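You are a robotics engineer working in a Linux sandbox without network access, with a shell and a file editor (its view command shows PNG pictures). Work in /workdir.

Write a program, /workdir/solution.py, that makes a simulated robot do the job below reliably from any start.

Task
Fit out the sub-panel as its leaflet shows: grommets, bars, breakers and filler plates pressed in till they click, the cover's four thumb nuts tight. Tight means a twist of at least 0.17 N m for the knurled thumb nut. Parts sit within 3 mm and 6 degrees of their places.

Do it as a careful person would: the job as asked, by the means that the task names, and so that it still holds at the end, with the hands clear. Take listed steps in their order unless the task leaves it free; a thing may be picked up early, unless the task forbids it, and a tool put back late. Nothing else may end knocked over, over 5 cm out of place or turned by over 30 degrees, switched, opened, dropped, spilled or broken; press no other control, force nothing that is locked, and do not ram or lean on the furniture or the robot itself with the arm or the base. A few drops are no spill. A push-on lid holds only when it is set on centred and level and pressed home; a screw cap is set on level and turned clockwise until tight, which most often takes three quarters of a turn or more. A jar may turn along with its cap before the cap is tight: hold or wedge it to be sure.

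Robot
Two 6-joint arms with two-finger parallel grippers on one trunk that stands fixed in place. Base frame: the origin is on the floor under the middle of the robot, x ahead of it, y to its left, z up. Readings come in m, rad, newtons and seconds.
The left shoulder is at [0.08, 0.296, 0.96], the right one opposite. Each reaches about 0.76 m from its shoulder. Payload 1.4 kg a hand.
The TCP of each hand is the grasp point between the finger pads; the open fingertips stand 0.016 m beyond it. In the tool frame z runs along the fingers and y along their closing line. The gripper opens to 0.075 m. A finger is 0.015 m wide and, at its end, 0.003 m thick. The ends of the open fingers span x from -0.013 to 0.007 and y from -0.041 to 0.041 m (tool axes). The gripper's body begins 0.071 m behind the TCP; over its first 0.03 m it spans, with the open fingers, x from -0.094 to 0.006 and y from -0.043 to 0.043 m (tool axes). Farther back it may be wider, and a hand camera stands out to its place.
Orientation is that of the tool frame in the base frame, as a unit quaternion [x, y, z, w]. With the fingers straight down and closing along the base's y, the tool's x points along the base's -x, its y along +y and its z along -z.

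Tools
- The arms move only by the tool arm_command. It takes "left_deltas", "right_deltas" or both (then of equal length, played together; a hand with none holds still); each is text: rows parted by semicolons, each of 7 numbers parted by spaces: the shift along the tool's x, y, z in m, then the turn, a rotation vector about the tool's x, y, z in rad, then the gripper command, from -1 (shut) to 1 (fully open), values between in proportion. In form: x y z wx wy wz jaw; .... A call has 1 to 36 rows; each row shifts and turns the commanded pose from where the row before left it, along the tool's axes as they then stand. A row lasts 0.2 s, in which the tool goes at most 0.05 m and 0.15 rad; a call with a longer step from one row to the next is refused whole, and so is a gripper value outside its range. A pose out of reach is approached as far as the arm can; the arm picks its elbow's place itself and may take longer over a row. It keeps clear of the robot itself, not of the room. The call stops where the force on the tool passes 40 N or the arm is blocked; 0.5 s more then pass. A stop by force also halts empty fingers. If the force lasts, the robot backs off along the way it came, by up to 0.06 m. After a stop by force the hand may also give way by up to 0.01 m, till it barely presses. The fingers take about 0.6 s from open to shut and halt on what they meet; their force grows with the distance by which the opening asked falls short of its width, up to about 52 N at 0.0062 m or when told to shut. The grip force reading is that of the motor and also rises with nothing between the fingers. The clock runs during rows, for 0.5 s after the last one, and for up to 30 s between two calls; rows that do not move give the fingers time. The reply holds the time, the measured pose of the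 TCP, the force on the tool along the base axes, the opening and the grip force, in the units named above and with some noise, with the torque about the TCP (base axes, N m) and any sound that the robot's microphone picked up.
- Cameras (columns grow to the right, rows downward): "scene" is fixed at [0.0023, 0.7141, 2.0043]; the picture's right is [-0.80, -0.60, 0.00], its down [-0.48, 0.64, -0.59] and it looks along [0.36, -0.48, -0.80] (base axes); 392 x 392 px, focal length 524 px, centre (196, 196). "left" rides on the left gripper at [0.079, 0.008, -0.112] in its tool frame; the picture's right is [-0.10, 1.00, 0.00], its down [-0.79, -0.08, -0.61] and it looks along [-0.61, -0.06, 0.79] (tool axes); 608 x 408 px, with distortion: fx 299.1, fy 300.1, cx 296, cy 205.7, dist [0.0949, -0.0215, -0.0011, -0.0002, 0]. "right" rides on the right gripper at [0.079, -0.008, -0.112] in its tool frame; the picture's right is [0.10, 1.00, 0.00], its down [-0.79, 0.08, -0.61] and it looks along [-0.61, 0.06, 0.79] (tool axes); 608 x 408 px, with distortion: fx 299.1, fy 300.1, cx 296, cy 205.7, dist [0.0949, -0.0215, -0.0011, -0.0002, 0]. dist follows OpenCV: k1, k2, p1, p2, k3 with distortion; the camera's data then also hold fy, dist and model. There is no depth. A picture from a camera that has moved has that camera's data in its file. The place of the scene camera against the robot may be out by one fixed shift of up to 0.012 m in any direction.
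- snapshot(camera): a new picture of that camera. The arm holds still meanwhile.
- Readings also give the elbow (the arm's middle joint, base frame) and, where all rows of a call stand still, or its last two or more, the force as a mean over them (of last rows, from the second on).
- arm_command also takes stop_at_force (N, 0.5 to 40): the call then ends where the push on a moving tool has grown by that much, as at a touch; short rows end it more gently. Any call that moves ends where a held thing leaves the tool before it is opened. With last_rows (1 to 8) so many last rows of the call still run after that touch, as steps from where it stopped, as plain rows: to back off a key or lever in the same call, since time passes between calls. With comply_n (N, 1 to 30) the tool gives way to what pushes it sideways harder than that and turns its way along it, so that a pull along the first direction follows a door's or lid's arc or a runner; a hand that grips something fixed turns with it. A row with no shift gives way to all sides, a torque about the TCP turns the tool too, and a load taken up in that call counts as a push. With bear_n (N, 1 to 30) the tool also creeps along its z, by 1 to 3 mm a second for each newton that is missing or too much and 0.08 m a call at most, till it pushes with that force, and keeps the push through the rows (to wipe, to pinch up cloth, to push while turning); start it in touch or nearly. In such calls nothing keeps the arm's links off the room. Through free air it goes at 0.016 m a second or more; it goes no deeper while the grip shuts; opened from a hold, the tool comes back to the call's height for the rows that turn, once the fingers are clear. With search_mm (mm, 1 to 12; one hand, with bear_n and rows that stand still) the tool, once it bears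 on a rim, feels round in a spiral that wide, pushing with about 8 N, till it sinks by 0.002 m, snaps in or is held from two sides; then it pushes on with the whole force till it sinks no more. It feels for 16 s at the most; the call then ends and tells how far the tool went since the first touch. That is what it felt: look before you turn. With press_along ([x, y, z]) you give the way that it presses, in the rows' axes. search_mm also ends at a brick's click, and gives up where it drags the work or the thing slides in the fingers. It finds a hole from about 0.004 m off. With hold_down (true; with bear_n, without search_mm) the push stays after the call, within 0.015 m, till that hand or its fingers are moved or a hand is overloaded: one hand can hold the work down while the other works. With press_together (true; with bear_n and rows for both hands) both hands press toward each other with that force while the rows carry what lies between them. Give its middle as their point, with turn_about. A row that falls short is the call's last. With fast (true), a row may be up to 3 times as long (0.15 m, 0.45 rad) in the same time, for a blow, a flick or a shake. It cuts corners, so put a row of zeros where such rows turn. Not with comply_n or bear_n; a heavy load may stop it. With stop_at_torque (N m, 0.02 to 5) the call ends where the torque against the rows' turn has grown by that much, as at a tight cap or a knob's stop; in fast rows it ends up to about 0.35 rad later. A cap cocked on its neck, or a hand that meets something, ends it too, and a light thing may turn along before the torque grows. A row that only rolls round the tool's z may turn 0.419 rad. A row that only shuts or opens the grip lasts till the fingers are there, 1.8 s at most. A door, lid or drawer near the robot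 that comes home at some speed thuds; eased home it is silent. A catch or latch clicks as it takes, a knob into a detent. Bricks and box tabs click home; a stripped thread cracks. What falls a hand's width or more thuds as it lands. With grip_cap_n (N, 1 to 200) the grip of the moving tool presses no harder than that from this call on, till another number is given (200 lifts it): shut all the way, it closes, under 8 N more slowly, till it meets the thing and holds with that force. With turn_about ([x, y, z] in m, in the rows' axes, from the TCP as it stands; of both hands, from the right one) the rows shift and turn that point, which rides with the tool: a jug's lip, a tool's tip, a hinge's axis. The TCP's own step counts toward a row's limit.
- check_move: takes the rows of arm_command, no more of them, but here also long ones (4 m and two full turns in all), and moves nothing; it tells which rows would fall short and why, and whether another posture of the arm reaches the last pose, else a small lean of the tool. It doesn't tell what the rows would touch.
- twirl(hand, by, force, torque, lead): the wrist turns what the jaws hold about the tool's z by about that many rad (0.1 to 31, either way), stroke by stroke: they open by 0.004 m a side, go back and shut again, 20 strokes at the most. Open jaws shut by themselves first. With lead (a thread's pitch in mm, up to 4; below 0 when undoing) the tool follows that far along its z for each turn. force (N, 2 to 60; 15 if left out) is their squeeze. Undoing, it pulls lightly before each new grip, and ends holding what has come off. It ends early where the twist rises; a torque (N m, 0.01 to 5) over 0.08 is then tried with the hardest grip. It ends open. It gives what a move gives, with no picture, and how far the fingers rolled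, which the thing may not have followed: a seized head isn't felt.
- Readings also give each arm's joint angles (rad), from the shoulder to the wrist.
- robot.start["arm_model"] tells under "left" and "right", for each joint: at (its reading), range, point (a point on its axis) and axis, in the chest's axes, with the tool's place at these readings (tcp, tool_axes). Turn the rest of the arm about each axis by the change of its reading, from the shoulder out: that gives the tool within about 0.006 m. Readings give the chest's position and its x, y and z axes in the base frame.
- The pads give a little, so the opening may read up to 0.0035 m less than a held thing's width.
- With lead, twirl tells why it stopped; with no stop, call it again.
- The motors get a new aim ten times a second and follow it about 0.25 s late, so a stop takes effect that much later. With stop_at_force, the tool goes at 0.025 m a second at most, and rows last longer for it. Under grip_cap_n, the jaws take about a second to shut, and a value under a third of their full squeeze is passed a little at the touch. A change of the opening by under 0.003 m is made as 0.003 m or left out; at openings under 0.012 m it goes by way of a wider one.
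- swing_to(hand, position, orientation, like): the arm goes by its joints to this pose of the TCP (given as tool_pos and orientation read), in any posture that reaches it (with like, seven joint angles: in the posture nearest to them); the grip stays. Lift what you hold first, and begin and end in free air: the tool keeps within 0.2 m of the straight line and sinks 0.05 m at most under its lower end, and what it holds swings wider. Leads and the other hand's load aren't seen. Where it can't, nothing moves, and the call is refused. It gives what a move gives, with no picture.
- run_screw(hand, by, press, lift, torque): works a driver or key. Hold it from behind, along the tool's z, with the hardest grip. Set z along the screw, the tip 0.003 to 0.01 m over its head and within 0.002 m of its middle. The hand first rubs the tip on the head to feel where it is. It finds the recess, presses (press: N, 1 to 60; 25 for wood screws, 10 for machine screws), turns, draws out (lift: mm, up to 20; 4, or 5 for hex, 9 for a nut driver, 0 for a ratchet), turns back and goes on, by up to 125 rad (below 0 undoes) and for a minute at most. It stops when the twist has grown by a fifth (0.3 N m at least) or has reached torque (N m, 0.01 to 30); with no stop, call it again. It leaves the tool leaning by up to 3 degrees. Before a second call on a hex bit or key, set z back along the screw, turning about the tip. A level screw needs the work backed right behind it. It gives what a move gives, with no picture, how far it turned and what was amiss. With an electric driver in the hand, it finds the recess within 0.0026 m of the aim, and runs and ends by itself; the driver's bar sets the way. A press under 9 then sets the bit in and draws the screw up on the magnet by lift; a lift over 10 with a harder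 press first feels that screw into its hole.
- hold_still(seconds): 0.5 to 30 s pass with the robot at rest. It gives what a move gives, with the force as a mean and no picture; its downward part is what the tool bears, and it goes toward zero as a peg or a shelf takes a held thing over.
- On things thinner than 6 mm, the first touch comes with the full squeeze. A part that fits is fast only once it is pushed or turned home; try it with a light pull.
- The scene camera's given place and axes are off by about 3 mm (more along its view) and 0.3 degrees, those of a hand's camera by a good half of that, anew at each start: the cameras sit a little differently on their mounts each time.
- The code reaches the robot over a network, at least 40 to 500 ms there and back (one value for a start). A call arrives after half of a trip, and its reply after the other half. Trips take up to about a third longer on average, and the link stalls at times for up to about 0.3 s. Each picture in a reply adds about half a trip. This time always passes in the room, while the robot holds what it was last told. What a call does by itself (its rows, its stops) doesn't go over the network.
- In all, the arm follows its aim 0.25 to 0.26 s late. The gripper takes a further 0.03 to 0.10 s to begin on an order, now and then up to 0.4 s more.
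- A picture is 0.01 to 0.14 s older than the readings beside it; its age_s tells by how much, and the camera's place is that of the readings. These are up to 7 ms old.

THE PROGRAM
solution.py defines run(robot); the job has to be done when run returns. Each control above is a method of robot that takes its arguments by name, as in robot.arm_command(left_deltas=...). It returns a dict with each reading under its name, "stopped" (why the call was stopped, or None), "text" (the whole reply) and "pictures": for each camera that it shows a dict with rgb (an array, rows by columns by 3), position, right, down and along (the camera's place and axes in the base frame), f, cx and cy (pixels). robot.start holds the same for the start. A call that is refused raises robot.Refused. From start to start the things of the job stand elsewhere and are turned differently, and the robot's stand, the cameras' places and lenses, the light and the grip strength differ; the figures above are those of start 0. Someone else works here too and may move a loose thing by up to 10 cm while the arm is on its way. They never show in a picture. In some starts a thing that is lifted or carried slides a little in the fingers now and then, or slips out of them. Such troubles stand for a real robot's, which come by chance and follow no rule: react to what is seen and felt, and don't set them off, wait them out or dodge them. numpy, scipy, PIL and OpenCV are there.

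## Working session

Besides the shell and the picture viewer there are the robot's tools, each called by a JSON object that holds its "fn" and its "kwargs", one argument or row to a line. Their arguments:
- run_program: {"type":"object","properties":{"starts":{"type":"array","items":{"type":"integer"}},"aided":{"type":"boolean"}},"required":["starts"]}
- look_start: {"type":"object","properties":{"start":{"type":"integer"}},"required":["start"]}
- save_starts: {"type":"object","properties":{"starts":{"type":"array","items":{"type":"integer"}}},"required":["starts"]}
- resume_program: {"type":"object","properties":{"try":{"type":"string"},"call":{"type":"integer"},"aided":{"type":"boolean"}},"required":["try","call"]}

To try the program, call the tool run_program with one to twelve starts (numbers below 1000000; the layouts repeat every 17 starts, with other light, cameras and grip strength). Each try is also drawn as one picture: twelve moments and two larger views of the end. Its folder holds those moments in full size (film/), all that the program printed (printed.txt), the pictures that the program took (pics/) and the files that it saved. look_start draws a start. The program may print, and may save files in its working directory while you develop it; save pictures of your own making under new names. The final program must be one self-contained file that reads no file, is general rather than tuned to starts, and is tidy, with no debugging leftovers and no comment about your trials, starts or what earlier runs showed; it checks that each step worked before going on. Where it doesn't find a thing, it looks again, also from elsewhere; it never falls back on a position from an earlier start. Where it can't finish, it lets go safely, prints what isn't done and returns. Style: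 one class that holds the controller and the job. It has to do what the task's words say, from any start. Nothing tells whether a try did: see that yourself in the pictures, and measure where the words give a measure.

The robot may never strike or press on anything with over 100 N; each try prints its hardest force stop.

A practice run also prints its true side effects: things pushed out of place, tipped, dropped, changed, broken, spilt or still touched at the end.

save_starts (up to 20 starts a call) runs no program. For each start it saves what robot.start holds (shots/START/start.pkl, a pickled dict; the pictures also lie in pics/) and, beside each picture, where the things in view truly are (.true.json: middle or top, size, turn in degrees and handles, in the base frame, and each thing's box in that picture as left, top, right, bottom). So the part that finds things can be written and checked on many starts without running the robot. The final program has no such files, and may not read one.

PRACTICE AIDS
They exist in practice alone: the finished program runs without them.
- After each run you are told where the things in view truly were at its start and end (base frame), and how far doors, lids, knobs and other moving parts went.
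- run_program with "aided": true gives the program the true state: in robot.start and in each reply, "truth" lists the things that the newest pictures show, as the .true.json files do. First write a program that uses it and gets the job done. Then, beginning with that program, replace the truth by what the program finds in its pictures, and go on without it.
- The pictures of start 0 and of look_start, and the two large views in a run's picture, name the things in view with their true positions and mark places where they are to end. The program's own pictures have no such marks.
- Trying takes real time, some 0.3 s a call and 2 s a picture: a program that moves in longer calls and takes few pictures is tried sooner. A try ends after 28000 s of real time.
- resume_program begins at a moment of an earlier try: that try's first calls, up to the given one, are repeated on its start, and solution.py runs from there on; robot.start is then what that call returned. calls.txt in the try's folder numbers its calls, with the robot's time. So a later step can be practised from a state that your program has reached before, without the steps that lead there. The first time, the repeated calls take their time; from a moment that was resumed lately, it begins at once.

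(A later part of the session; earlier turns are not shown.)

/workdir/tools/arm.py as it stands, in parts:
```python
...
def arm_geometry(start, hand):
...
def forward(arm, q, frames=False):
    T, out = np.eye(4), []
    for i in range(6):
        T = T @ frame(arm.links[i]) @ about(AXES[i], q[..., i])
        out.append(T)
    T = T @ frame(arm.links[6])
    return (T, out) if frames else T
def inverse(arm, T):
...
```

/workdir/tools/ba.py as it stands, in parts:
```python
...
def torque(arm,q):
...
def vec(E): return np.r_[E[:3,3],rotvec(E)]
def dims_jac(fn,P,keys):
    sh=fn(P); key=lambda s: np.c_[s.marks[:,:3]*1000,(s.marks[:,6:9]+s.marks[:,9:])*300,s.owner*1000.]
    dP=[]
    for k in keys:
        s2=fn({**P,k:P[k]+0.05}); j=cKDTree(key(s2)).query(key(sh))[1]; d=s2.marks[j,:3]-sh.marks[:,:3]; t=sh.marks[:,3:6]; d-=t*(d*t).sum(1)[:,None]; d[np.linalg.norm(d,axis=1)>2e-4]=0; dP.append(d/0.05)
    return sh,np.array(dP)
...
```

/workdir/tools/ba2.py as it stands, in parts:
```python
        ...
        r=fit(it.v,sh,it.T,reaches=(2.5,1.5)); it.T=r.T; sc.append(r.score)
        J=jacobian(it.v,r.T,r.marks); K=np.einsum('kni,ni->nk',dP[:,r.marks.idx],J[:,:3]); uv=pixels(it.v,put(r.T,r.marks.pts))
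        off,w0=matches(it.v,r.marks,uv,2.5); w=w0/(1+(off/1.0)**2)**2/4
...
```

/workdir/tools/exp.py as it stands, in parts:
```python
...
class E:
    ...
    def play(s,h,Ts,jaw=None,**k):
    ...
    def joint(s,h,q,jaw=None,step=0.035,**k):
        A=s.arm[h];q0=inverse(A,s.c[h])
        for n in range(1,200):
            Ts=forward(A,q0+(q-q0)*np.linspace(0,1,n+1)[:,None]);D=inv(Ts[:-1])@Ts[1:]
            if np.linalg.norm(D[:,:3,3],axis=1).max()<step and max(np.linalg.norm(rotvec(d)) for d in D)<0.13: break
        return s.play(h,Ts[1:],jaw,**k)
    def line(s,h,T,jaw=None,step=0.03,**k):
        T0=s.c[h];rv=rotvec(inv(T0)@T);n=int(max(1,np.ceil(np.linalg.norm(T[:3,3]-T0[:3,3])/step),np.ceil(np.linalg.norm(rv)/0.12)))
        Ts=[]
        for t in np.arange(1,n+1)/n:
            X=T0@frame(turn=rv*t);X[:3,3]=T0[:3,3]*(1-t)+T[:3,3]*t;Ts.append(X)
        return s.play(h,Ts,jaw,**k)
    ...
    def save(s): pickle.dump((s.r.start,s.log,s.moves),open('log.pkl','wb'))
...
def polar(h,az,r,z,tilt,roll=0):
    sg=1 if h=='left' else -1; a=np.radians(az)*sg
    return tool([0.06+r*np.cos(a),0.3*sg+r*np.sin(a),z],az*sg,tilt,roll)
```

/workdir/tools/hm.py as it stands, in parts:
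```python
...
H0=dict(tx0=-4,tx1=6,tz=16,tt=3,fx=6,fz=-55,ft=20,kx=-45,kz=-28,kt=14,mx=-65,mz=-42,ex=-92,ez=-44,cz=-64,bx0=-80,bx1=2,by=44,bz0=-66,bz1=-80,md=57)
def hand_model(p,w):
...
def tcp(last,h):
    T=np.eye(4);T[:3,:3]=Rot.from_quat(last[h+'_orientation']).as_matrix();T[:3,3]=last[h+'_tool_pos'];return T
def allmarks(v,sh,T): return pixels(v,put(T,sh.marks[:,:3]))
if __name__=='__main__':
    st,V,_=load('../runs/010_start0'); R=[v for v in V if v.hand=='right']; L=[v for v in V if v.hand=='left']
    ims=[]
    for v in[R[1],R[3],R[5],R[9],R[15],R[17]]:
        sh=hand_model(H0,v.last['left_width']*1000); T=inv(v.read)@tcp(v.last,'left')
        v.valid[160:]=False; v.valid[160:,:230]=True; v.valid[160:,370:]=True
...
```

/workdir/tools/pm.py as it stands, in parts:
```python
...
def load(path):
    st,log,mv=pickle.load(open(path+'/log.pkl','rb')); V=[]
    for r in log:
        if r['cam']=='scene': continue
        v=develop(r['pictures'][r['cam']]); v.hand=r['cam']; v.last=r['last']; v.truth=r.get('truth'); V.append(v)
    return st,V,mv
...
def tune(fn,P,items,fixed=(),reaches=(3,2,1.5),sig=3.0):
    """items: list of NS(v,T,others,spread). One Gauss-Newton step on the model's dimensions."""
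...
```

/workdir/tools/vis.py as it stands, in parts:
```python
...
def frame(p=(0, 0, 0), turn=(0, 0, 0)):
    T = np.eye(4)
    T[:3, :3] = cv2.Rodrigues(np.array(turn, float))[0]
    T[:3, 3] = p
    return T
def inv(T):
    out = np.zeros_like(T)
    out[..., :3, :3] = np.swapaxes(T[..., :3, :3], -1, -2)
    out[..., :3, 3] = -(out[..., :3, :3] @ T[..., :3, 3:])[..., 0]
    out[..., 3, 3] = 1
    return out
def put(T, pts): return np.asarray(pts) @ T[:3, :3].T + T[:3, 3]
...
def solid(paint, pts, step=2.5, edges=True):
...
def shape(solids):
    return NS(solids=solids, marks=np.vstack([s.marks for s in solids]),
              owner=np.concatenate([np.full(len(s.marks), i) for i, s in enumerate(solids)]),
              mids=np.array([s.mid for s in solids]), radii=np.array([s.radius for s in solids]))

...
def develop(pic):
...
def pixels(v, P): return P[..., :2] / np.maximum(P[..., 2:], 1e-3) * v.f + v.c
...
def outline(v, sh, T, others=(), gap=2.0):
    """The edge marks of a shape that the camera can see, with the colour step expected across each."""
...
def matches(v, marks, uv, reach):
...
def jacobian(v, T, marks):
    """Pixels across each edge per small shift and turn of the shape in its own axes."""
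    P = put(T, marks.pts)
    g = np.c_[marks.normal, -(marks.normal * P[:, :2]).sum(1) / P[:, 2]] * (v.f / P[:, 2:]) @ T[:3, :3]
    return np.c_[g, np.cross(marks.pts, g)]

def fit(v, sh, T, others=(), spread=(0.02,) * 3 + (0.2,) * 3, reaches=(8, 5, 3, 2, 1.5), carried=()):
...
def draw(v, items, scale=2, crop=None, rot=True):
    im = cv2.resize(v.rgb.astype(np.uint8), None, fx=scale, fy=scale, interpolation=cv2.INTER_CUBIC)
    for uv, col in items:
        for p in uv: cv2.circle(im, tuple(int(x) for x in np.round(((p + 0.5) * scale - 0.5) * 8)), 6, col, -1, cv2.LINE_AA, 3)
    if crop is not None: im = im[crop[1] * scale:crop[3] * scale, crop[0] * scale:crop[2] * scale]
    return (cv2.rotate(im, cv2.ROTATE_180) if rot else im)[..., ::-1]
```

View /tmp/m.png

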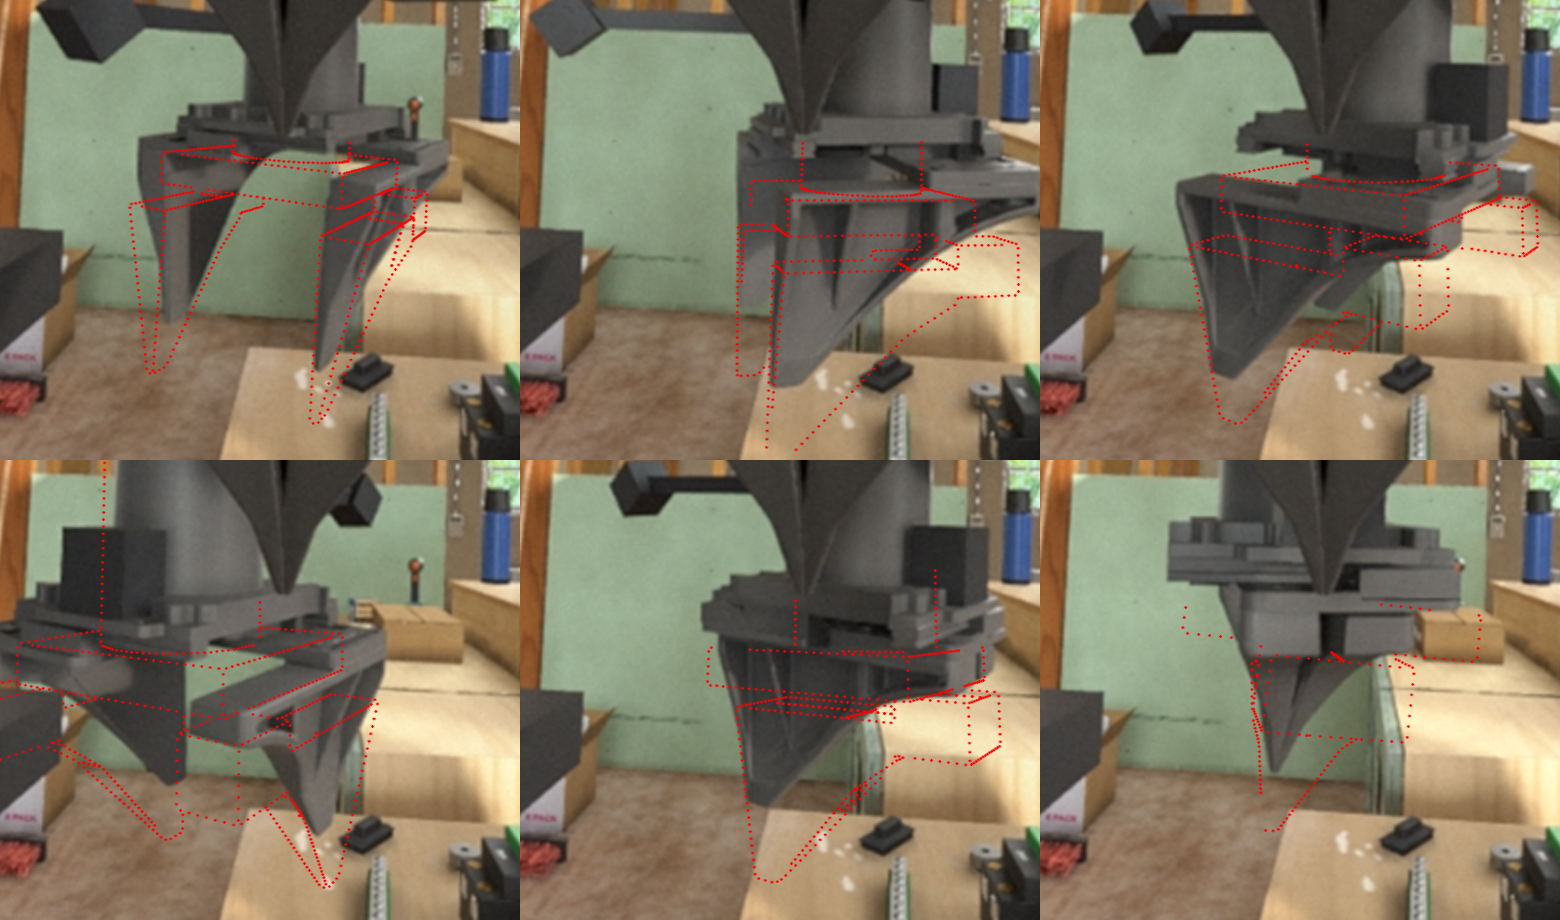

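```bash
cd /workdir/tools && export OMP_NUM_THREADS=1 OPENBLAS_NUM_THREADS=1 && cat > hm2.py <<'EOF'
from hm import *
from scipy.optimize import least_squares
st,V,_=load('../runs/010_start0'); R=[v for v in V if v.hand=='right']
vs=[R[1],R[3],R[5],R[9],R[15],R[17]]
# name: list of (tile, side(near/far by sign), x, y)
W=[v.last['left_width']*1000 for v in vs]; Ts=[inv(v.read)@tcp(v.last,'left') for v in vs]
for T in Ts: print(inv(T)[:3,3].round(3))
obs={'tipF':[(0,-1,168,321),(0,1,318,370),(1,1,252,385),(1,-1,225,308),(2,1,177,373),(4,1,232,342),(3,-1,181,318)],
 'tipB':[(1,1,277,385),(2,1,193,378),(4,1,246,346),(3,-1,170,325),(3,1,319,374),(5,1,236,311)],
 'baseFo':[(0,-1,141,138),(0,1,352,184),(1,1,265,190),(2,1,138,187),(4,1,200,178)],
 'baseFi':[(0,1,333,181),(1,1,262,178),(0,-1,163,138)],
 'endBo':[(2,1,412,255),(4,1,425,228),(3,1,245,277),(5,1,208,196)],
 'endBi':[(3,1,193,268),(5,1,275,196)],
 'cam':[(0,0,90,22),(1,0,50,24),(2,0,122,28),(4,0,123,29),(3,0,350,42)],
}
names=list(obs)
def f(x):
    C=frame(x[:3],x[3:6]); D=frame([0,0,0],x[6:9]); r=[x[:3]*100,x[3:9]*10]
    for k,n in enumerate(names):
        p=x[9+3*k:12+3*k]
        for t,s,a,b in obs[n]:
            P=np.array([p[0],(s*(W[t]/2+p[1]) if s else p[1]),p[2]])/1000
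            uv=pixels(vs[t],put(C@Ts[t]@D,P)); r.append(uv-(np.array([607,407])-np.array([170+a/2,178+b/2])))
    r.append([(x[11]-16)*5,(x[14]-16)*5])
    return np.concatenate(r)
r=least_squares(f,np.zeros(9+3*len(names)),loss='soft_l1'); print(r.x[:9].round(3),np.abs(r.fun).round(1))
for k,n in enumerate(names): print(n,r.x[9+3*k:12+3*k].round(1))
pickle.dump(r.x[:9],open('/tmp/hx.pkl','wb'))
EOF
python hm2.py
```

```text
[ 0.225 -0.155 -0.106]
[ 0.05  -0.269 -0.106]
[-0.156 -0.225 -0.105]
[-0.224  0.152 -0.113]
[-0.159 -0.219 -0.107]
[-0.248 -0.033 -0.087]
[ 0.034 -0.275  0.2    0.269 -0.412  3.04   0.012 -3.123  0.309] [ 3.4 27.5 20.   2.7  4.1 30.4  0.1 31.2  3.1  0.3 22.9 22.3  1.   0.5
 16.6  6.  27.4 14.1 13.4  0.3  1.6 19.8  0.2 20.1 15.2 12.6 14.9  0.7
  0.6 13.4  3.5 79.8 12.9  0.2 32.5  0.2  0.9  0.4  3.9  0.2  1.2 12.1
  0.1  9.6  0.6  0.3  0.6  1.   0.7  0.6  1.  13.5  8.   0.7  1.4  4.4
 30.2 87.  24.5  0.1 45.1  0.   2.9  1.3 20.   0.3  9.8  0.5  0.9  0.4
  3.   1.1  0.   0.1  0.1]
tipF [-37.7  10.5  16. ]
tipB [-29.5 -19.9  16. ]
baseFo [ -40.8   69.3 -127.2]
baseFi [ -37.1   49.7 -131.9]
endBo [ -93.7 -157.   -50.2]
endBi [ -33.8  -72.3 -106.5]
cam [ 107.4  -95.9 -200.4]
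```

```bash
cd /workdir/tools && export OMP_NUM_THREADS=1 OPENBLAS_NUM_THREADS=1 && sed -i 's/for t,s,a,b in obs\[n\]:/for t,s,a,b in obs[n]:\n            s=s if t==3 else -s/; s/(3,1,193,268),(5,1,275,196)/(3,1,193,268),(5,1,275,196)/' hm2.py && sed -i 's/r=least_squares(f,np.zeros(9+3\*len(names)),loss=.soft_l1.)/r=least_squares(f,np.zeros(9+3*len(names)),loss="soft_l1",x_scale=np.r_[[.01]*9,[10]*3*len(names)])/' hm2.py && python hm2.py | tail -14
```

```text
[-0.159 -0.219 -0.107]
[-0.248 -0.033 -0.087]
[-0.006 -0.011  0.009 -0.108  0.021 -0.052 -0.023 -0.096 -0.005] [0.6 1.1 0.9 1.1 0.2 0.5 0.2 1.  0.  0.6 1.5 1.8 1.1 0.8 0.6 2.3 3.8 0.4
 0.7 0.4 0.5 0.5 2.6 1.2 1.6 0.5 0.3 0.1 0.8 0.1 1.4 0.4 0.2 1.7 1.6 0.9
 4.  5.8 0.1 1.  2.9 1.7 1.1 0.7 3.6 1.  5.3 0.7 0.2 0.5 2.5 6.2 0.  5.2
 0.3 0.2 0.3 0.  0.5 0.  0.2 0.  0.1 0.1 0.  0.3 0.2 0.2 0.4 0.2 0.5 0.5
 0.3 0.2 0.2]
tipF [ 6.1  1.4 16. ]
tipB [-2.2  1.7 16. ]
baseFo [  1.3  20.1 -63. ]
baseFi [ -1.1   6.7 -65.6]
endBo [-97.9  22.1 -47.2]
endBi [-97.3   4.3 -46.1]
cam [  72.7   11.3 -127.9]
```

```bash
cd /workdir/tools && export OMP_NUM_THREADS=1 OPENBLAS_NUM_THREADS=1 && cat > hm3.py <<'EOF'
from hm import *
st,V,_=load('../runs/010_start0'); R=[v for v in V if v.hand=='right'][1:]; L=[v for v in V if v.hand=='left']
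x=pickle.load(open('/tmp/hx.pkl','rb'))
P={**H0,'tx0':-2.5,'fx':2,'fz':-63,'ex':-96,'ez':-47,'cz':-70,'bz0':-72,'bz1':-88,'kz':-30,'mz':-44}
items=[]
for v in R[:11]:
    v.valid[160:]=False; v.valid[160:,:230]=True; v.valid[160:,370:]=True
    items.append(NS(v=v,T=frame(x[:3],x[3:6])@inv(v.read)@tcp(v.last,'left')@frame(turn=x[6:9]),spread=(.003,)*3+(.02,)*3))
for k in range(6):
    P,s,sd=tune(lambda p:hand_model(p,75),P,items,fixed=('tz','md','bz1'),reaches=(4,3,2) if k<3 else (2.5,2))
print(s,P)
sh=hand_model(P,75)
ims=[draw(i.v,[(outline(i.v,sh,i.T).uv,(255,0,0))],2,(178,20,438,230)) for i in [items[k] for k in(0,2,3,5,8,10)]]
cv2.imwrite('/tmp/m.png',np.vstack([np.hstack(ims[:3]),np.hstack(ims[3:])]))
EOF
python hm3.py
```

```text
0.339221170036689 {'tx0': -2.27, 'tx1': 9.64, 'tz': 16, 'tt': 0.69, 'fx': 1.24, 'fz': -62.65, 'ft': 19.59, 'kx': -49.53, 'kz': -30.53, 'kt': 13.68, 'mx': -66.08, 'mz': -44.02, 'ex': -96.37, 'ez': -46.3, 'cz': -69.13, 'bx0': -79.92, 'bx1': 2.8, 'by': 43.93, 'bz0': -71.96, 'bz1': -88, 'md': 57}
```

View /tmp/m.png

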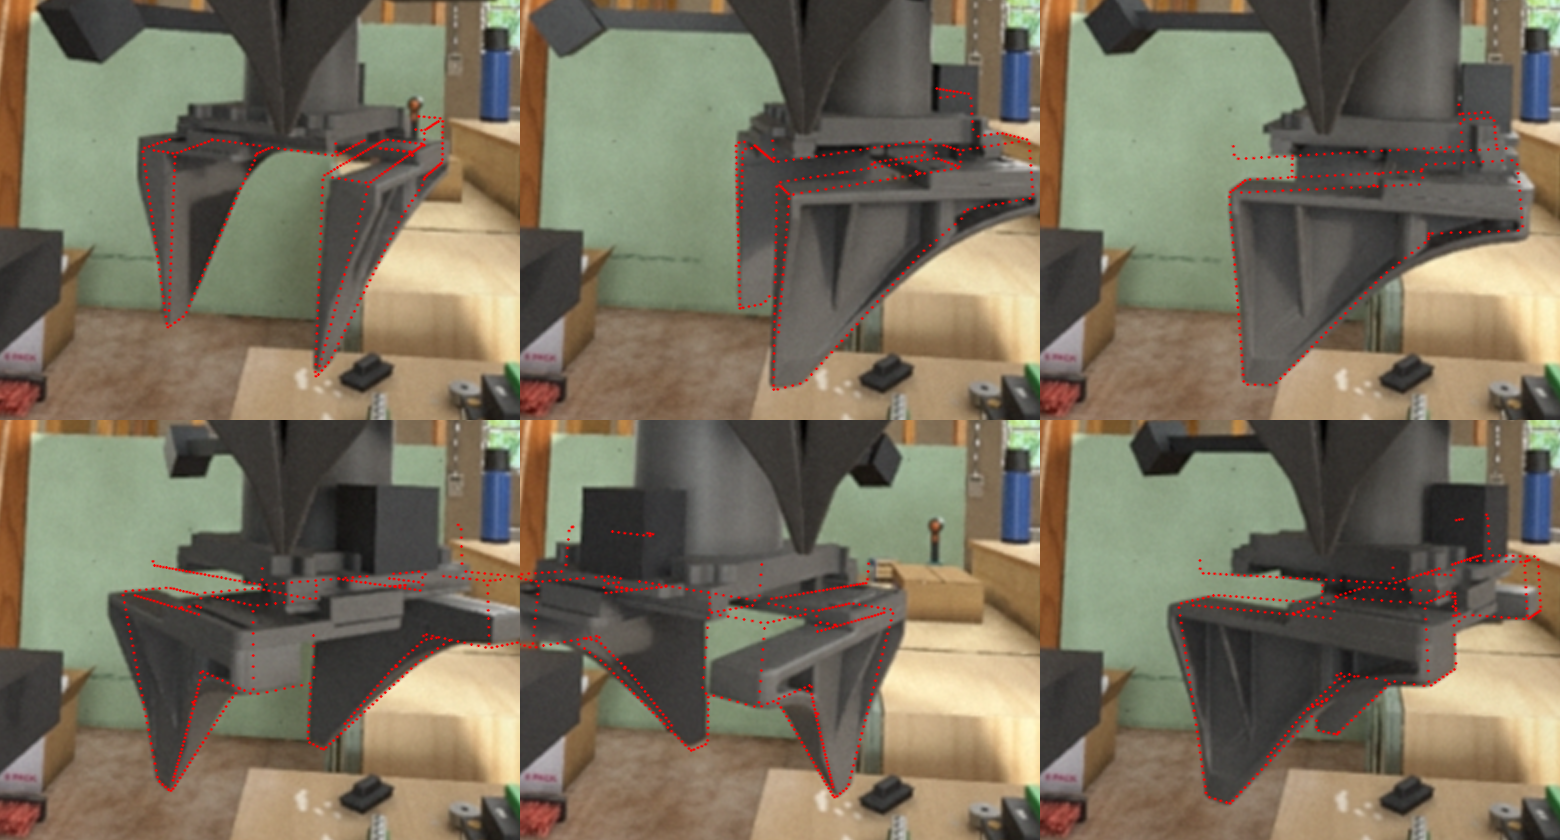

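```bash
cd /workdir/tools && export OMP_NUM_THREADS=1 OPENBLAS_NUM_THREADS=1 && cat > hm4.py <<'EOF'
from hm import *
st,V,_=load('../runs/010_start0'); L=[v for v in V if v.hand=='left']
P={'tx0': -4.5, 'tx1': 7, 'tz': 16, 'tt': 2, 'fx': 2, 'fz': -62.65, 'ft': 19.59, 'kx': -49.53, 'kz': -30.53, 'kt': 13.68, 'mx': -66.08, 'mz': -44.02, 'ex': -96.37, 'ez': -46.3, 'cz': -69.13, 'bx0': -79.92, 'bx1': -8, 'by': 43.93, 'bz0': -71.96, 'bz1': -88, 'md': 57}
ims=[]
for v in L[-5::2]+L[-2:-1]:
    v.rgb=255*(v.rgb/255)**0.6
    T=inv(v.read)@tcp(v.last,'left'); sh=hand_model(P,v.last['left_width']*1000); print(v.last['left_width'])
    ims.append(draw(v,[(outline(v,sh,T).uv,(255,0,0))],2,(60,140,560,408)))
cv2.imwrite('/tmp/m.png',np.vstack([np.hstack(ims[:2]),np.hstack(ims[2:])]))
EOF
python hm4.py
```

```text
0.075
0.0381
0.0
0.0189
```

View /tmp/m.png

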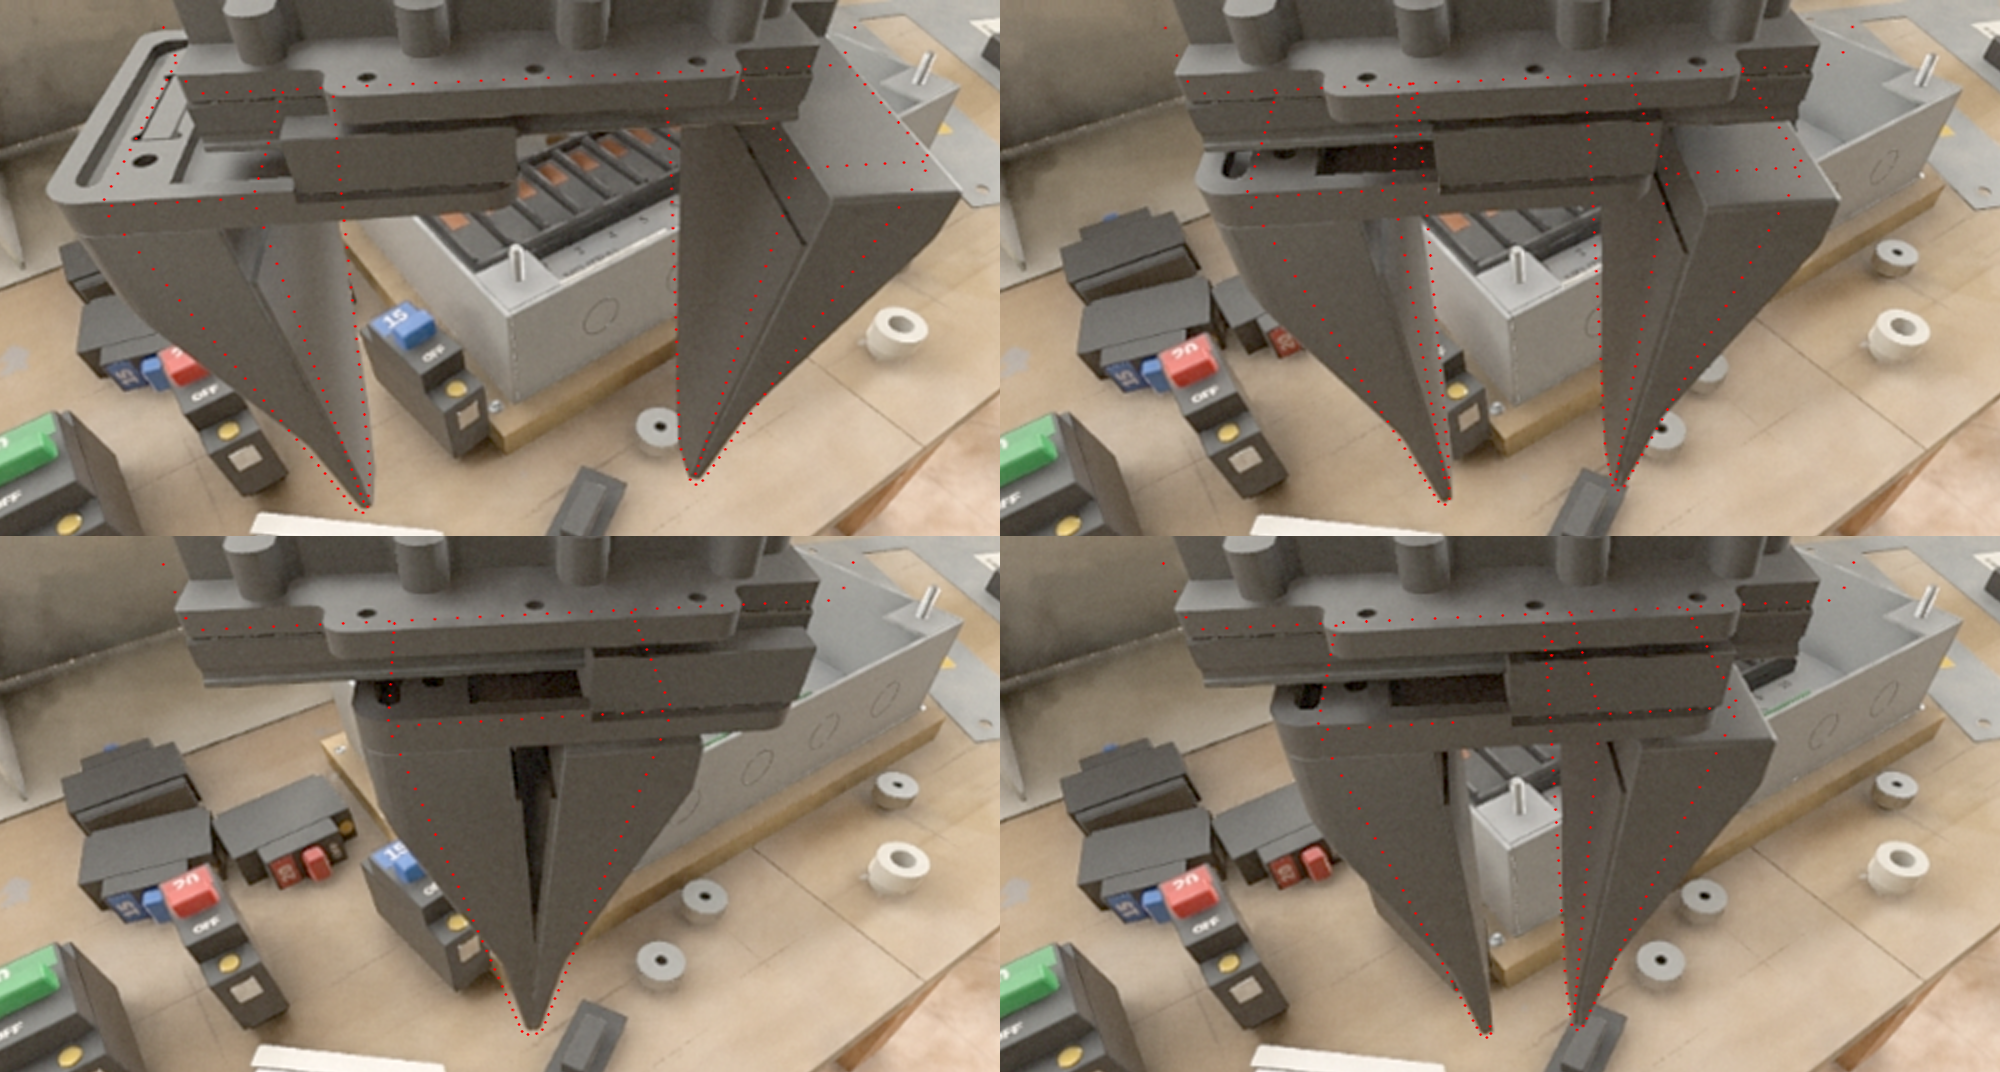

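```bash
cd /workdir/tools && export OMP_NUM_THREADS=1 OPENBLAS_NUM_THREADS=1 && cat > hm5.py <<'EOF'
from hm import *
F0=dict(tx0=-4,tx1=6.5,tz=15,tt=2,px0=-21,px1=6.5,pz=-3,pt=5.5,pi=0.,fx=6.5,fz=-53,ft=22,fi=4,kx=-49,kz=-31,kt=14)
def finger(p,w):
    g=NS(**p);S=[]
    for s in(-1,1):
        def part(pts): return solid('hand',[(x,s*(w/2+y),z) for x,z,a,b in pts for y in(a,b)],step=2)
        S+=[part([(g.tx0,g.tz,g.pi,g.tt),(g.tx1,g.tz,g.pi,g.tt),(g.px1,g.pz,g.pi,g.pt),(g.px0,g.pz,g.pi,g.pt)]),
            part([(g.px1,g.pz,g.pi,g.pt),(g.px0,g.pz,g.pi,g.pt),(g.fx,g.fz,g.fi,g.ft),(g.kx,g.fz,g.pi,g.ft),(g.kx,g.kz,g.pi,g.kt)])]
    sh=shape(S); return sh
def sil(sh):
    return sh
if __name__=='__main__':
    items=[]
    for s in range(17):
        st,V,_=load(f'../data/s{s}')
        for h in('left','right'):
            vs=[v for v in V if v.hand==h]; v0=develop(st['pictures'][h]); v0.last=st; 
            for v in [v0,vs[2]]:
                v.valid[300:]=False
                items.append(NS(v=v,T=inv(v.read)@tcp(v.last,h),spread=(.002,)*3+(.003,)*3,w=v.last[h+'_width']*1000,s=s,h=h)); items[-1].T0=items[-1].T
    P=dict(F0); keys=list(P)
    for k in range(7):
        H=np.eye(len(keys))/4; b=np.zeros(len(keys)); M={w:dims_jac(lambda p:finger(p,w),P,keys) for w in(0,75)}; sc=[]
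        for it in items:
            sh,dP=M[0 if it.w<10 else 75]
            # prior centred on the camera
            r=fit(it.v,sh,it.T0,spread=it.spread,reaches=(5,3,2)); it.r=r; sc.append(r.score); it.T=r.T
            J=jacobian(it.v,r.T,r.marks); K=np.einsum('kni,ni->nk',dP[:,r.marks.idx],J[:,:3]); off,w0=matches(it.v,r.marks,pixels(it.v,put(r.T,r.marks.pts)),3); w=w0/(1+(off/1.5)**2)**2/4
            pr=np.diag(1/np.array(it.spread)**2); A=J.T@(J*w[:,None])+pr; B=J.T@(K*w[:,None])
            H+=K.T@(K*w[:,None])-B.T@np.linalg.solve(A,B); b+=K.T@(w*off)-B.T@np.linalg.solve(A,J.T@(w*off)-pr@vec(inv(it.T0)@r.T))
        P={k:round(float(P[k]+v),2) for k,v in zip(keys,1.3*np.linalg.solve(H,b))}
    print(np.mean(sc),P); D=np.array([vec(inv(i.T0)@i.T) for i in items])*1000
    print('mean',D.mean(0).round(2),'std',D.std(0).round(2),'open-shut',(D[::2]-D[1::2]).mean(0).round(2),(D[::2]-D[1::2]).std(0).round(2))
    ims=[]
    for it in [items[0],items[1],items[14],items[15]]:
        it.v.rgb=255*(it.v.rgb/255)**0.6; ims.append(draw(it.v,[(pixels(it.v,put(it.T,it.r.marks.pts)),(255,0,0))],2,(100,150,500,340)))
    cv2.imwrite('/tmp/m.png',np.vstack([np.hstack(ims[:2]),np.hstack(ims[2:])]))
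EOF
python hm5.py
```

```text
0.5261163534734017 {'tx0': -3.73, 'tx1': 8.38, 'tz': 11.28, 'tt': 1.39, 'px0': -24.4, 'px1': 9.3, 'pz': -16.33, 'pt': 5.89, 'pi': -0.87, 'fx': 8.81, 'fz': -55.66, 'ft': 22.75, 'fi': 3.25, 'kx': -43.08, 'kz': -49.97, 'kt': 14.0}
mean [ 0.04 -0.13 -0.14  0.1  -0.07 -0.08] std [0.98 0.9  0.99 0.49 0.2  0.3 ] open-shut [ 0.05 -0.17  0.28  0.11 -0.1  -0.13] [1.04 0.53 1.17 0.49 0.2  0.38]
```

View /tmp/m.png

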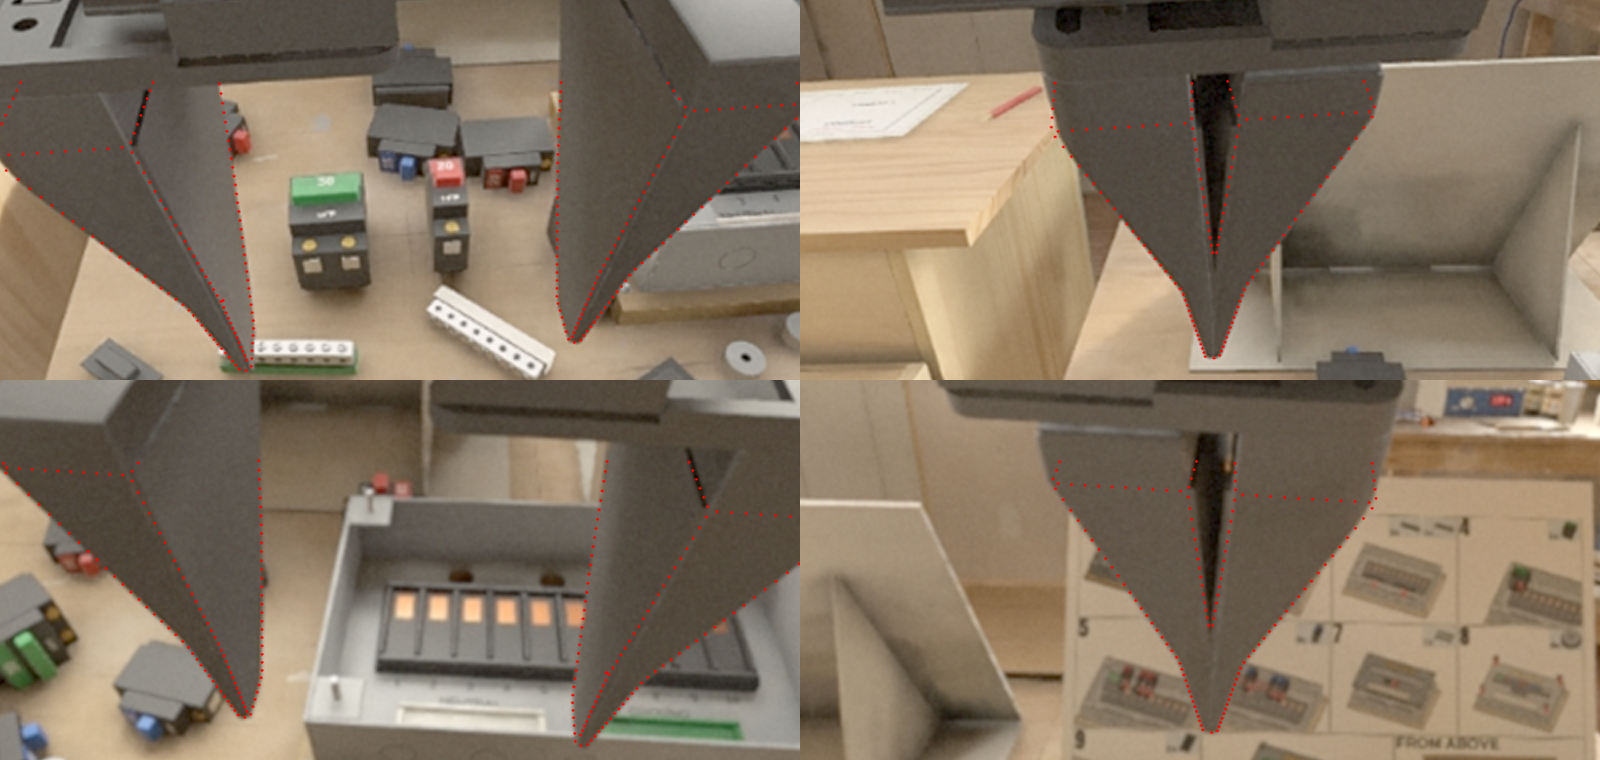

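```bash
cd /workdir/tools && export OMP_NUM_THREADS=1 OPENBLAS_NUM_THREADS=1 && python - <<'EOF'
import re
s=open('hm5.py').read()
s=s.replace("F0=dict(tx0=-4,tx1=6.5,tz=15,tt=2,px0=-21,px1=6.5,pz=-3,pt=5.5,pi=0.,fx=6.5,fz=-53,ft=22,fi=4,kx=-49,kz=-31,kt=14)","F0=dict(tx0=-5,tx1=6.5,tz=15,tt=2,px0=-26,px1=7.5,pz=-14,pt=6.5,pi=0.,fx=7.5,fz=-54,ft=23.5,fi=4,kx=-46,kz=-45,kt=14,shut=-2.)")
s=s.replace("g=NS(**p);S=[]","g=NS(**p);S=[]\n    if w<5: w=g.shut")
s=s.replace("keys=list(P)","keys=[k for k in P if k!='pi']")
s=s.replace("range(7)","range(9)")
s+='''
    st,V,_=load('../runs/010_start0')
    for v in [v for v in V if v.hand=='left'][-5:]:
        v.valid[300:]=False; T=inv(v.read)@tcp(v.last,'left'); r=fit(v,finger(P,v.last['left_width']*1000),T,spread=(.002,)*3+(.003,)*3,reaches=(5,3,2)); print(v.last['left_width'],(vec(inv(T)@r.T)*1000).round(2),r.score)
'''
open('hm5.py','w').write(s)
EOF
python hm5.py
```

```text
Traceback (most recent call last):
  File "/workdir/tools/hm5.py", line 24, in <module>
    H=np.eye(len(keys))/4; b=np.zeros(len(keys)); M={w:dims_jac(lambda p:finger(p,w),P,keys) for w in(0,75)}; sc=[]
                                                       ~~~~~~~~^^^^^^^^^^^^^^^^^^^^^^^^^^^^^
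  File "/workdir/tools/ba.py", line 14, in dims_jac
    sh=fn(P); key=lambda s: np.c_[s.marks[:,:3]*1000,(s.marks[:,6:9]+s.marks[:,9:])*300,s.owner*1000.]
  File "/workdir/tools/hm5.py", line 24, in <lambda>
    H=np.eye(len(keys))/4; b=np.zeros(len(keys)); M={w:dims_jac(lambda p:finger(p,w),P,keys) for w in(0,75)}; sc=[]
                                                                         ~~~~~~^^^^^
  File "/workdir/tools/hm5.py", line 8, in finger
    S+=[part([(g.tx0,g.tz,g.pi,g.tt),(g.tx1,g.tz,g.pi,g.tt),(g.px1,g.pz,g.pi,g.pt),(g.px0,g.pz,g.pi,g.pt)]),
                          ^^^^
AttributeError: 'types.SimpleNamespace' object has no attribute 'pi'. Did you mean: 'fi'?
```

```bash
cd /workdir/tools && export OMP_NUM_THREADS=1 OPENBLAS_NUM_THREADS=1 && sed -i 's/P={k:round(float(P\[k\]+v),2) for k,v in zip(keys,1.3\*np.linalg.solve(H,b))}/P.update({k:round(float(P[k]+v),2) for k,v in zip(keys,1.3*np.linalg.solve(H,b))})/' hm5.py && python hm5.py
```

```text
0.5918784207506628 {'tx0': -5.91, 'tx1': 6.62, 'tz': 14.49, 'tt': 2.22, 'px0': -27.18, 'px1': 7.92, 'pz': -14.16, 'pt': 6.62, 'pi': 0.0, 'fx': 8.07, 'fz': -55.16, 'ft': 23.59, 'fi': 2.87, 'kx': -49.98, 'kz': -58.98, 'kt': 14.0, 'shut': -1.51}
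mean [ 0.04 -0.13 -0.19  0.11  0.02 -0.12] std [1.03 0.92 1.02 0.59 0.24 0.33] open-shut [-0.13 -0.24 -0.05  0.1   0.3  -0.18] [1.07 0.48 1.33 0.59 0.22 0.43]
0.075 [-2.16 -0.3   3.42  1.53  0.33 -0.8 ] 0.6458813945442685
0.0561 [-1.56 -0.3   2.12  0.28 -0.28 -0.37] 0.580566714386261
0.0381 [-0.39 -0.11  0.87  0.23 -0.15 -0.04] 0.5440600998984417
0.0189 [ 0.64 -0.11 -0.36  0.88 -0.26  0.09] 0.5468407813974198
0.0 [ 0.06 -0.11  1.03  0.55 -0.2  -0.  ] 0.6256430440290915
```

```bash
cd /workdir/tools && export OMP_NUM_THREADS=1 OPENBLAS_NUM_THREADS=1
python - <<'EOF'
from hm import *
for s in(15,6):
  st,V,mv=load(f'../runs/007_start{s}')
  for h in('left','right'):
    A=arm_geometry(st,h); m=[x for x in mv if x[0]==h]
    qc=np.array([inverse(A,x[1]) for x in m]); qr=np.array([inverse(A,tcp(x[2],h)) for x in m]); tau=torque(A,qr)
    d=np.diff(qc,axis=0,prepend=qc[:1]); mvd=np.flatnonzero(np.abs(d).max(1)>0.01)[2:-2]
    print(s,h,'creep',(np.abs(qr[mvd+1]-qr[mvd]).mean(0)*1000).round(2))
    for j in range(6):
        k=mvd[np.abs(d[mvd,j])>0.05]; e=(qr-qc)[k+1,j]*1000; X=np.c_[np.ones(len(k)),np.sign(d[k,j]),tau[k,j],np.sign(d[k,j])*np.abs(tau[k,j])]
        if j in(0,5): X=X[:,:2]
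        c=np.linalg.lstsq(X,e,rcond=None)[0]; c2=np.linalg.lstsq(X[:,:2],e,rcond=None)[0]; print('  j',j,c.round(2),'res',(e-X@c).std().round(2),'| simple',c2.round(2),(e-X[:,:2]@c2).std().round(2),'tau',tau[k,j].mean().round(2),tau[k,j].std().round(2))
EOF
```

```text
15 left creep [0.64 1.03 1.05 1.25 0.94 1.2 ]
  j 0 [ 0.02 -3.87] res 4.14 | simple [ 0.02 -3.87] 4.14 tau 0.0 0.0
  j 1 [-3.46 -4.11  0.58 -0.81] res 4.91 | simple [-0.62 -8.5 ] 5.39 tau 5.99 2.39
  j 2 [-49.1   26.95  10.49  -6.83] res 7.26 | simple [ 0.57 -5.01] 7.88 tau 4.78 0.26
  j 3 [ 3.24 -7.3  -7.31  2.52] res 6.93 | simple [ 1.01 -5.49] 7.24 tau 0.27 0.28
  j 4 [  0.41  -6.1    0.4  -10.66] res 2.42 | simple [ 0.28 -7.98] 2.66 tau -0.02 0.2
  j 5 [-0.24 -5.36] res 5.47 | simple [-0.24 -5.36] 5.47 tau 0.0 0.0
15 right creep [0.75 0.76 1.08 1.23 1.18 1.09]
  j 0 [ 1.46 -3.77] res 3.01 | simple [ 1.46 -3.77] 3.01 tau 0.0 0.0
  j 1 [-0.44 -7.59  0.08 -0.58] res 5.25 | simple [ -0.14 -11.82] 5.4 tau 7.48 2.21
  j 2 [ 13.59  49.93  -3.04 -11.95] res 8.36 | simple [-0.99 -7.19] 8.97 tau 4.78 0.25
  j 3 [ 1.81 -1.96  2.83 -9.21] res 5.34 | simple [ 3.41 -5.46] 5.88 tau 0.33 0.28
  j 4 [ 1.16 -5.61  6.46 -2.3 ] res 2.37 | simple [ 1.47 -6.61] 2.59 tau 0.03 0.17
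  j 5 [ 0.65 -5.1 ] res 3.02 | simple [ 0.65 -5.1 ] 3.02 tau 0.0 0.0
6 left creep [0.59 0.98 1.9  1.49 1.05 0.71]
  j 0 [ 0.05 -2.65] res 2.53 | simple [ 0.05 -2.65] 2.53 tau 0.0 0.0
  j 1 [ 0.39 -1.38 -0.12 -1.16] res 3.73 | simple [-1.18 -9.37] 4.54 tau 6.79 2.31
  j 2 [-29.95  26.05   6.89  -6.87] res 6.39 | simple [ 2.52 -6.35] 7.08 tau 4.79 0.28
  j 3 [ 1.56 -3.71 -2.96 -1.47] res 4.8 | simple [ 0.68 -3.92] 4.87 tau 0.33 0.31
  j 4 [  0.81  -5.14   6.76 -10.48] res 2.91 | simple [ 0.37 -7.62] 3.48 tau -0.05 0.2
  j 5 [ 0.35 -5.05] res 3.38 | simple [ 0.35 -5.05] 3.38 tau 0.0 0.0
6 right creep [0.7  0.64 0.86 1.36 0.9  0.72]
  j 0 [-0.13 -2.22] res 2.48 | simple [-0.13 -2.22] 2.48 tau 0.0 0.0
  j 1 [-7.28 -1.47  0.8  -1.35] res 4.59 | simple [-3.24 -9.87] 5.77 tau 6.72 2.18
  j 2 [-59.82   5.51  13.58  -2.83] res 5.88 | simple [ 5.05 -7.54] 6.58 tau 4.78 0.2
  j 3 [  1.47  -2.59 -10.46  -7.25] res 4.79 | simple [-1.21 -3.86] 5.5 tau 0.31 0.25
  j 4 [-0.77 -8.03  5.85  6.59] res 2.43 | simple [-0.56 -7.6 ] 2.52 tau 0.03 0.15
  j 5 [-1.15 -6.46] res 3.11 | simple [-1.15 -6.46] 3.11 tau 0.0 0.0
```

```bash
cd /workdir && cat tools/vis.py tools/arm.py tools/exp.py > solution.py && cat >> solution.py <<'EOF'
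def run(robot):
    x=E(robot); h='right'; A=x.arm[h]
    x.line('left',polar('left',20,0.25,1.0,5),-1)
    for r,t in((0.4,5),(0.6,38)):
        q=inverse(A,polar(h,0,r,0.95,t+10,10)); x.joint(h,q,-1)
        for a in list(np.arange(0,30,3))+list(np.arange(30,-30,-3))+list(np.arange(-30,31,3)):
            x.play(h,[forward(A,q+a/1000)]); x.p(r,a,*((inverse(A,x.T(h))-q)*1000).round(1),*x.last[h+'_force'],*x.last[h+'_moment'])
    x.save()
EOF
```

```text
(no output)
```

{"fn": "run_program", "kwargs": {
  "starts": [0]
}}

```text
start 0: the program ran to its end; ended at 108 s after 105 calls; force stops 0; side effects: none; picture: runs/011_start0/film.png
truly, at the start (base frame, m): panel cover middle [0.537, -0.443, 0.751], turned -25.0 degrees; cable grommet middle [0.719, 0.04, 0.75], turned -68.0 degrees; cable grommet middle [0.372, 0.213, 0.75], turned 136.0 degrees; cable grommet middle [0.385, -0.12, 0.75], turned 62.0 degrees; neutral bar middle [0.448, 0.191, 0.748], turned -132.0 degrees; ground bar middle [0.44, 0.324, 0.751], turned -96.0 degrees; twenty amp breaker middle [0.617, 0.151, 0.752], turned 1.0 degrees; fifteen amp breaker middle [0.733, 0.221, 0.752], turned 177.0 degrees; fifteen amp breaker middle [0.639, 0.229, 0.752], turned -16.0 degrees; twenty amp breaker middle [0.664, 0.404, 0.752], turned 66.0 degrees; fifteen amp breaker middle [0.499, 0.117, 0.777], turned -83.0 degrees; twenty amp breaker middle [0.54, 0.21, 0.777], turned -90.0 degrees; thirty amp breaker middle [0.532, 0.294, 0.777], turned -89.0 degrees; knurled thumb nut middle [0.429, -0.179, 0.747], turned 51.0 degrees; knurled thumb nut middle [0.413, 0.03, 0.747], turned -26.0 degrees; knurled thumb nut middle [0.432, -0.018, 0.747], turned 163.0 degrees
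truly, at the end (base frame, m): panel cover middle [0.537, -0.443, 0.751], turned -25.0 degrees; cable grommet middle [0.719, 0.04, 0.75], turned -68.0 degrees; cable grommet middle [0.372, 0.213, 0.75], turned 136.0 degrees; cable grommet middle [0.385, -0.12, 0.75], turned 62.0 degrees; neutral bar middle [0.448, 0.191, 0.748], turned -132.0 degrees; ground bar middle [0.44, 0.324, 0.751], turned -96.0 degrees; twenty amp breaker middle [0.617, 0.151, 0.752], turned 1.0 degrees; fifteen amp breaker middle [0.733, 0.221, 0.752], turned 177.0 degrees; fifteen amp breaker middle [0.639, 0.229, 0.752], turned -16.0 degrees; twenty amp breaker middle [0.664, 0.404, 0.752], turned 66.0 degrees; fifteen amp breaker middle [0.499, 0.117, 0.777], turned -83.0 degrees; twenty amp breaker middle [0.54, 0.21, 0.777], turned -90.0 degrees; thirty amp breaker middle [0.532, 0.294, 0.777], turned -89.0 degrees; knurled thumb nut middle [0.429, -0.179, 0.747], turned 51.0 degrees; knurled thumb nut middle [0.413, 0.03, 0.747], turned -26.0 degrees; knurled thumb nut middle [0.432, -0.018, 0.747], turned 163.0 degrees
```

```bash
cd /workdir && python - <<'EOF'
import numpy as np, cv2
D=np.loadtxt('runs/011_start0/log.txt')
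im=np.full((600,1500,3),255,np.uint8)
for k,r in enumerate((0.4,0.6)):
    d=D[D[:,0]==r]
    for j in range(6):
        o=np.array([125+250*j,150+300*k]); cv2.line(im,tuple(o+(-120,120)),tuple(o+(120,-120)),(200,200,200))
        p=(o+np.c_[d[:,1],-d[:,2+j]]*3.8).astype(np.int32); cv2.polylines(im,[p],False,(200,0,0),1,cv2.LINE_AA)
        for a in p: cv2.circle(im,tuple(a),2,(0,0,255),-1)
    print(d[::5,[1,8,9,10,11,12,13]])
cv2.imwrite('/tmp/m.png',im)
EOF
```

```text
[[ 0.0e+00 -2.7e+00  4.0e-01  4.0e-01 -6.0e-02  4.0e-02  0.0e+00]
 [ 1.5e+01 -1.8e+00  0.0e+00  1.0e-01  2.0e-02 -3.0e-02  6.0e-02]
 [ 3.0e+01 -1.1e+00 -3.0e-01  4.0e-01  2.0e-02  0.0e+00  4.0e-02]
 [ 1.5e+01 -1.0e+00  1.4e+00  1.0e+00 -3.0e-02  1.0e-02 -2.0e-02]
 [ 0.0e+00  4.1e+00 -3.0e-01  1.0e-01  2.0e-02  4.0e-02 -1.0e-02]
 [-1.5e+01  1.9e+00 -3.0e-01  2.0e-01  2.0e-02  6.0e-02 -5.0e-02]
 [-3.0e+01  3.0e-01  3.0e-01 -1.4e+00 -1.0e-02  0.0e+00 -5.0e-02]
 [-1.5e+01  2.7e+00 -1.0e+00  1.0e-01  3.0e-02  1.0e-02  1.0e-02]
 [ 0.0e+00 -1.2e+00 -5.0e-01  1.0e+00  4.0e-02 -2.0e-02  3.0e-02]
 [ 1.5e+01  6.0e-01  0.0e+00  7.0e-01  2.0e-02  1.0e-02  5.0e-02]
 [ 3.0e+01  8.0e-01 -2.0e-01  2.0e-01  3.0e-02  5.0e-02  4.0e-02]]
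[[ 0.0e+00 -3.5e+00  1.6e+00 -6.0e-01 -6.0e-02  6.0e-02 -2.0e-02]
 [ 1.5e+01 -4.4e+00  8.0e-01  1.0e-01  5.0e-02 -3.0e-02  1.0e-02]
 [ 3.0e+01 -2.1e+00  1.0e-01  9.0e-01  2.0e-02  0.0e+00  4.0e-02]
 [ 1.5e+01  1.8e+00 -2.0e-01  9.0e-01 -4.0e-02  2.0e-02 -1.0e-02]
 [ 0.0e+00  8.0e+00  1.0e-01  8.0e-01  1.0e-02  7.0e-02  1.0e-02]
 [-1.5e+01  1.4e+00 -3.0e-01 -1.3e+00  0.0e+00  2.0e-02 -2.0e-02]
 [-3.0e+01  7.1e+00 -2.0e-01  1.0e+00 -4.0e-02  8.0e-02 -2.0e-02]
 [-1.5e+01  2.6e+00 -1.0e+00  2.0e+00  7.0e-02  4.0e-02  5.0e-02]
 [ 0.0e+00 -5.6e+00 -3.0e-01 -9.0e-01  3.0e-02 -5.0e-02  1.0e-01]
 [ 1.5e+01 -5.9e+00 -8.0e-01 -6.0e-01  2.0e-02 -3.0e-02  2.0e-02]
 [ 3.0e+01 -1.0e+00 -9.0e-01  5.0e-01 -2.0e-02  2.0e-02  4.0e-02]]
```

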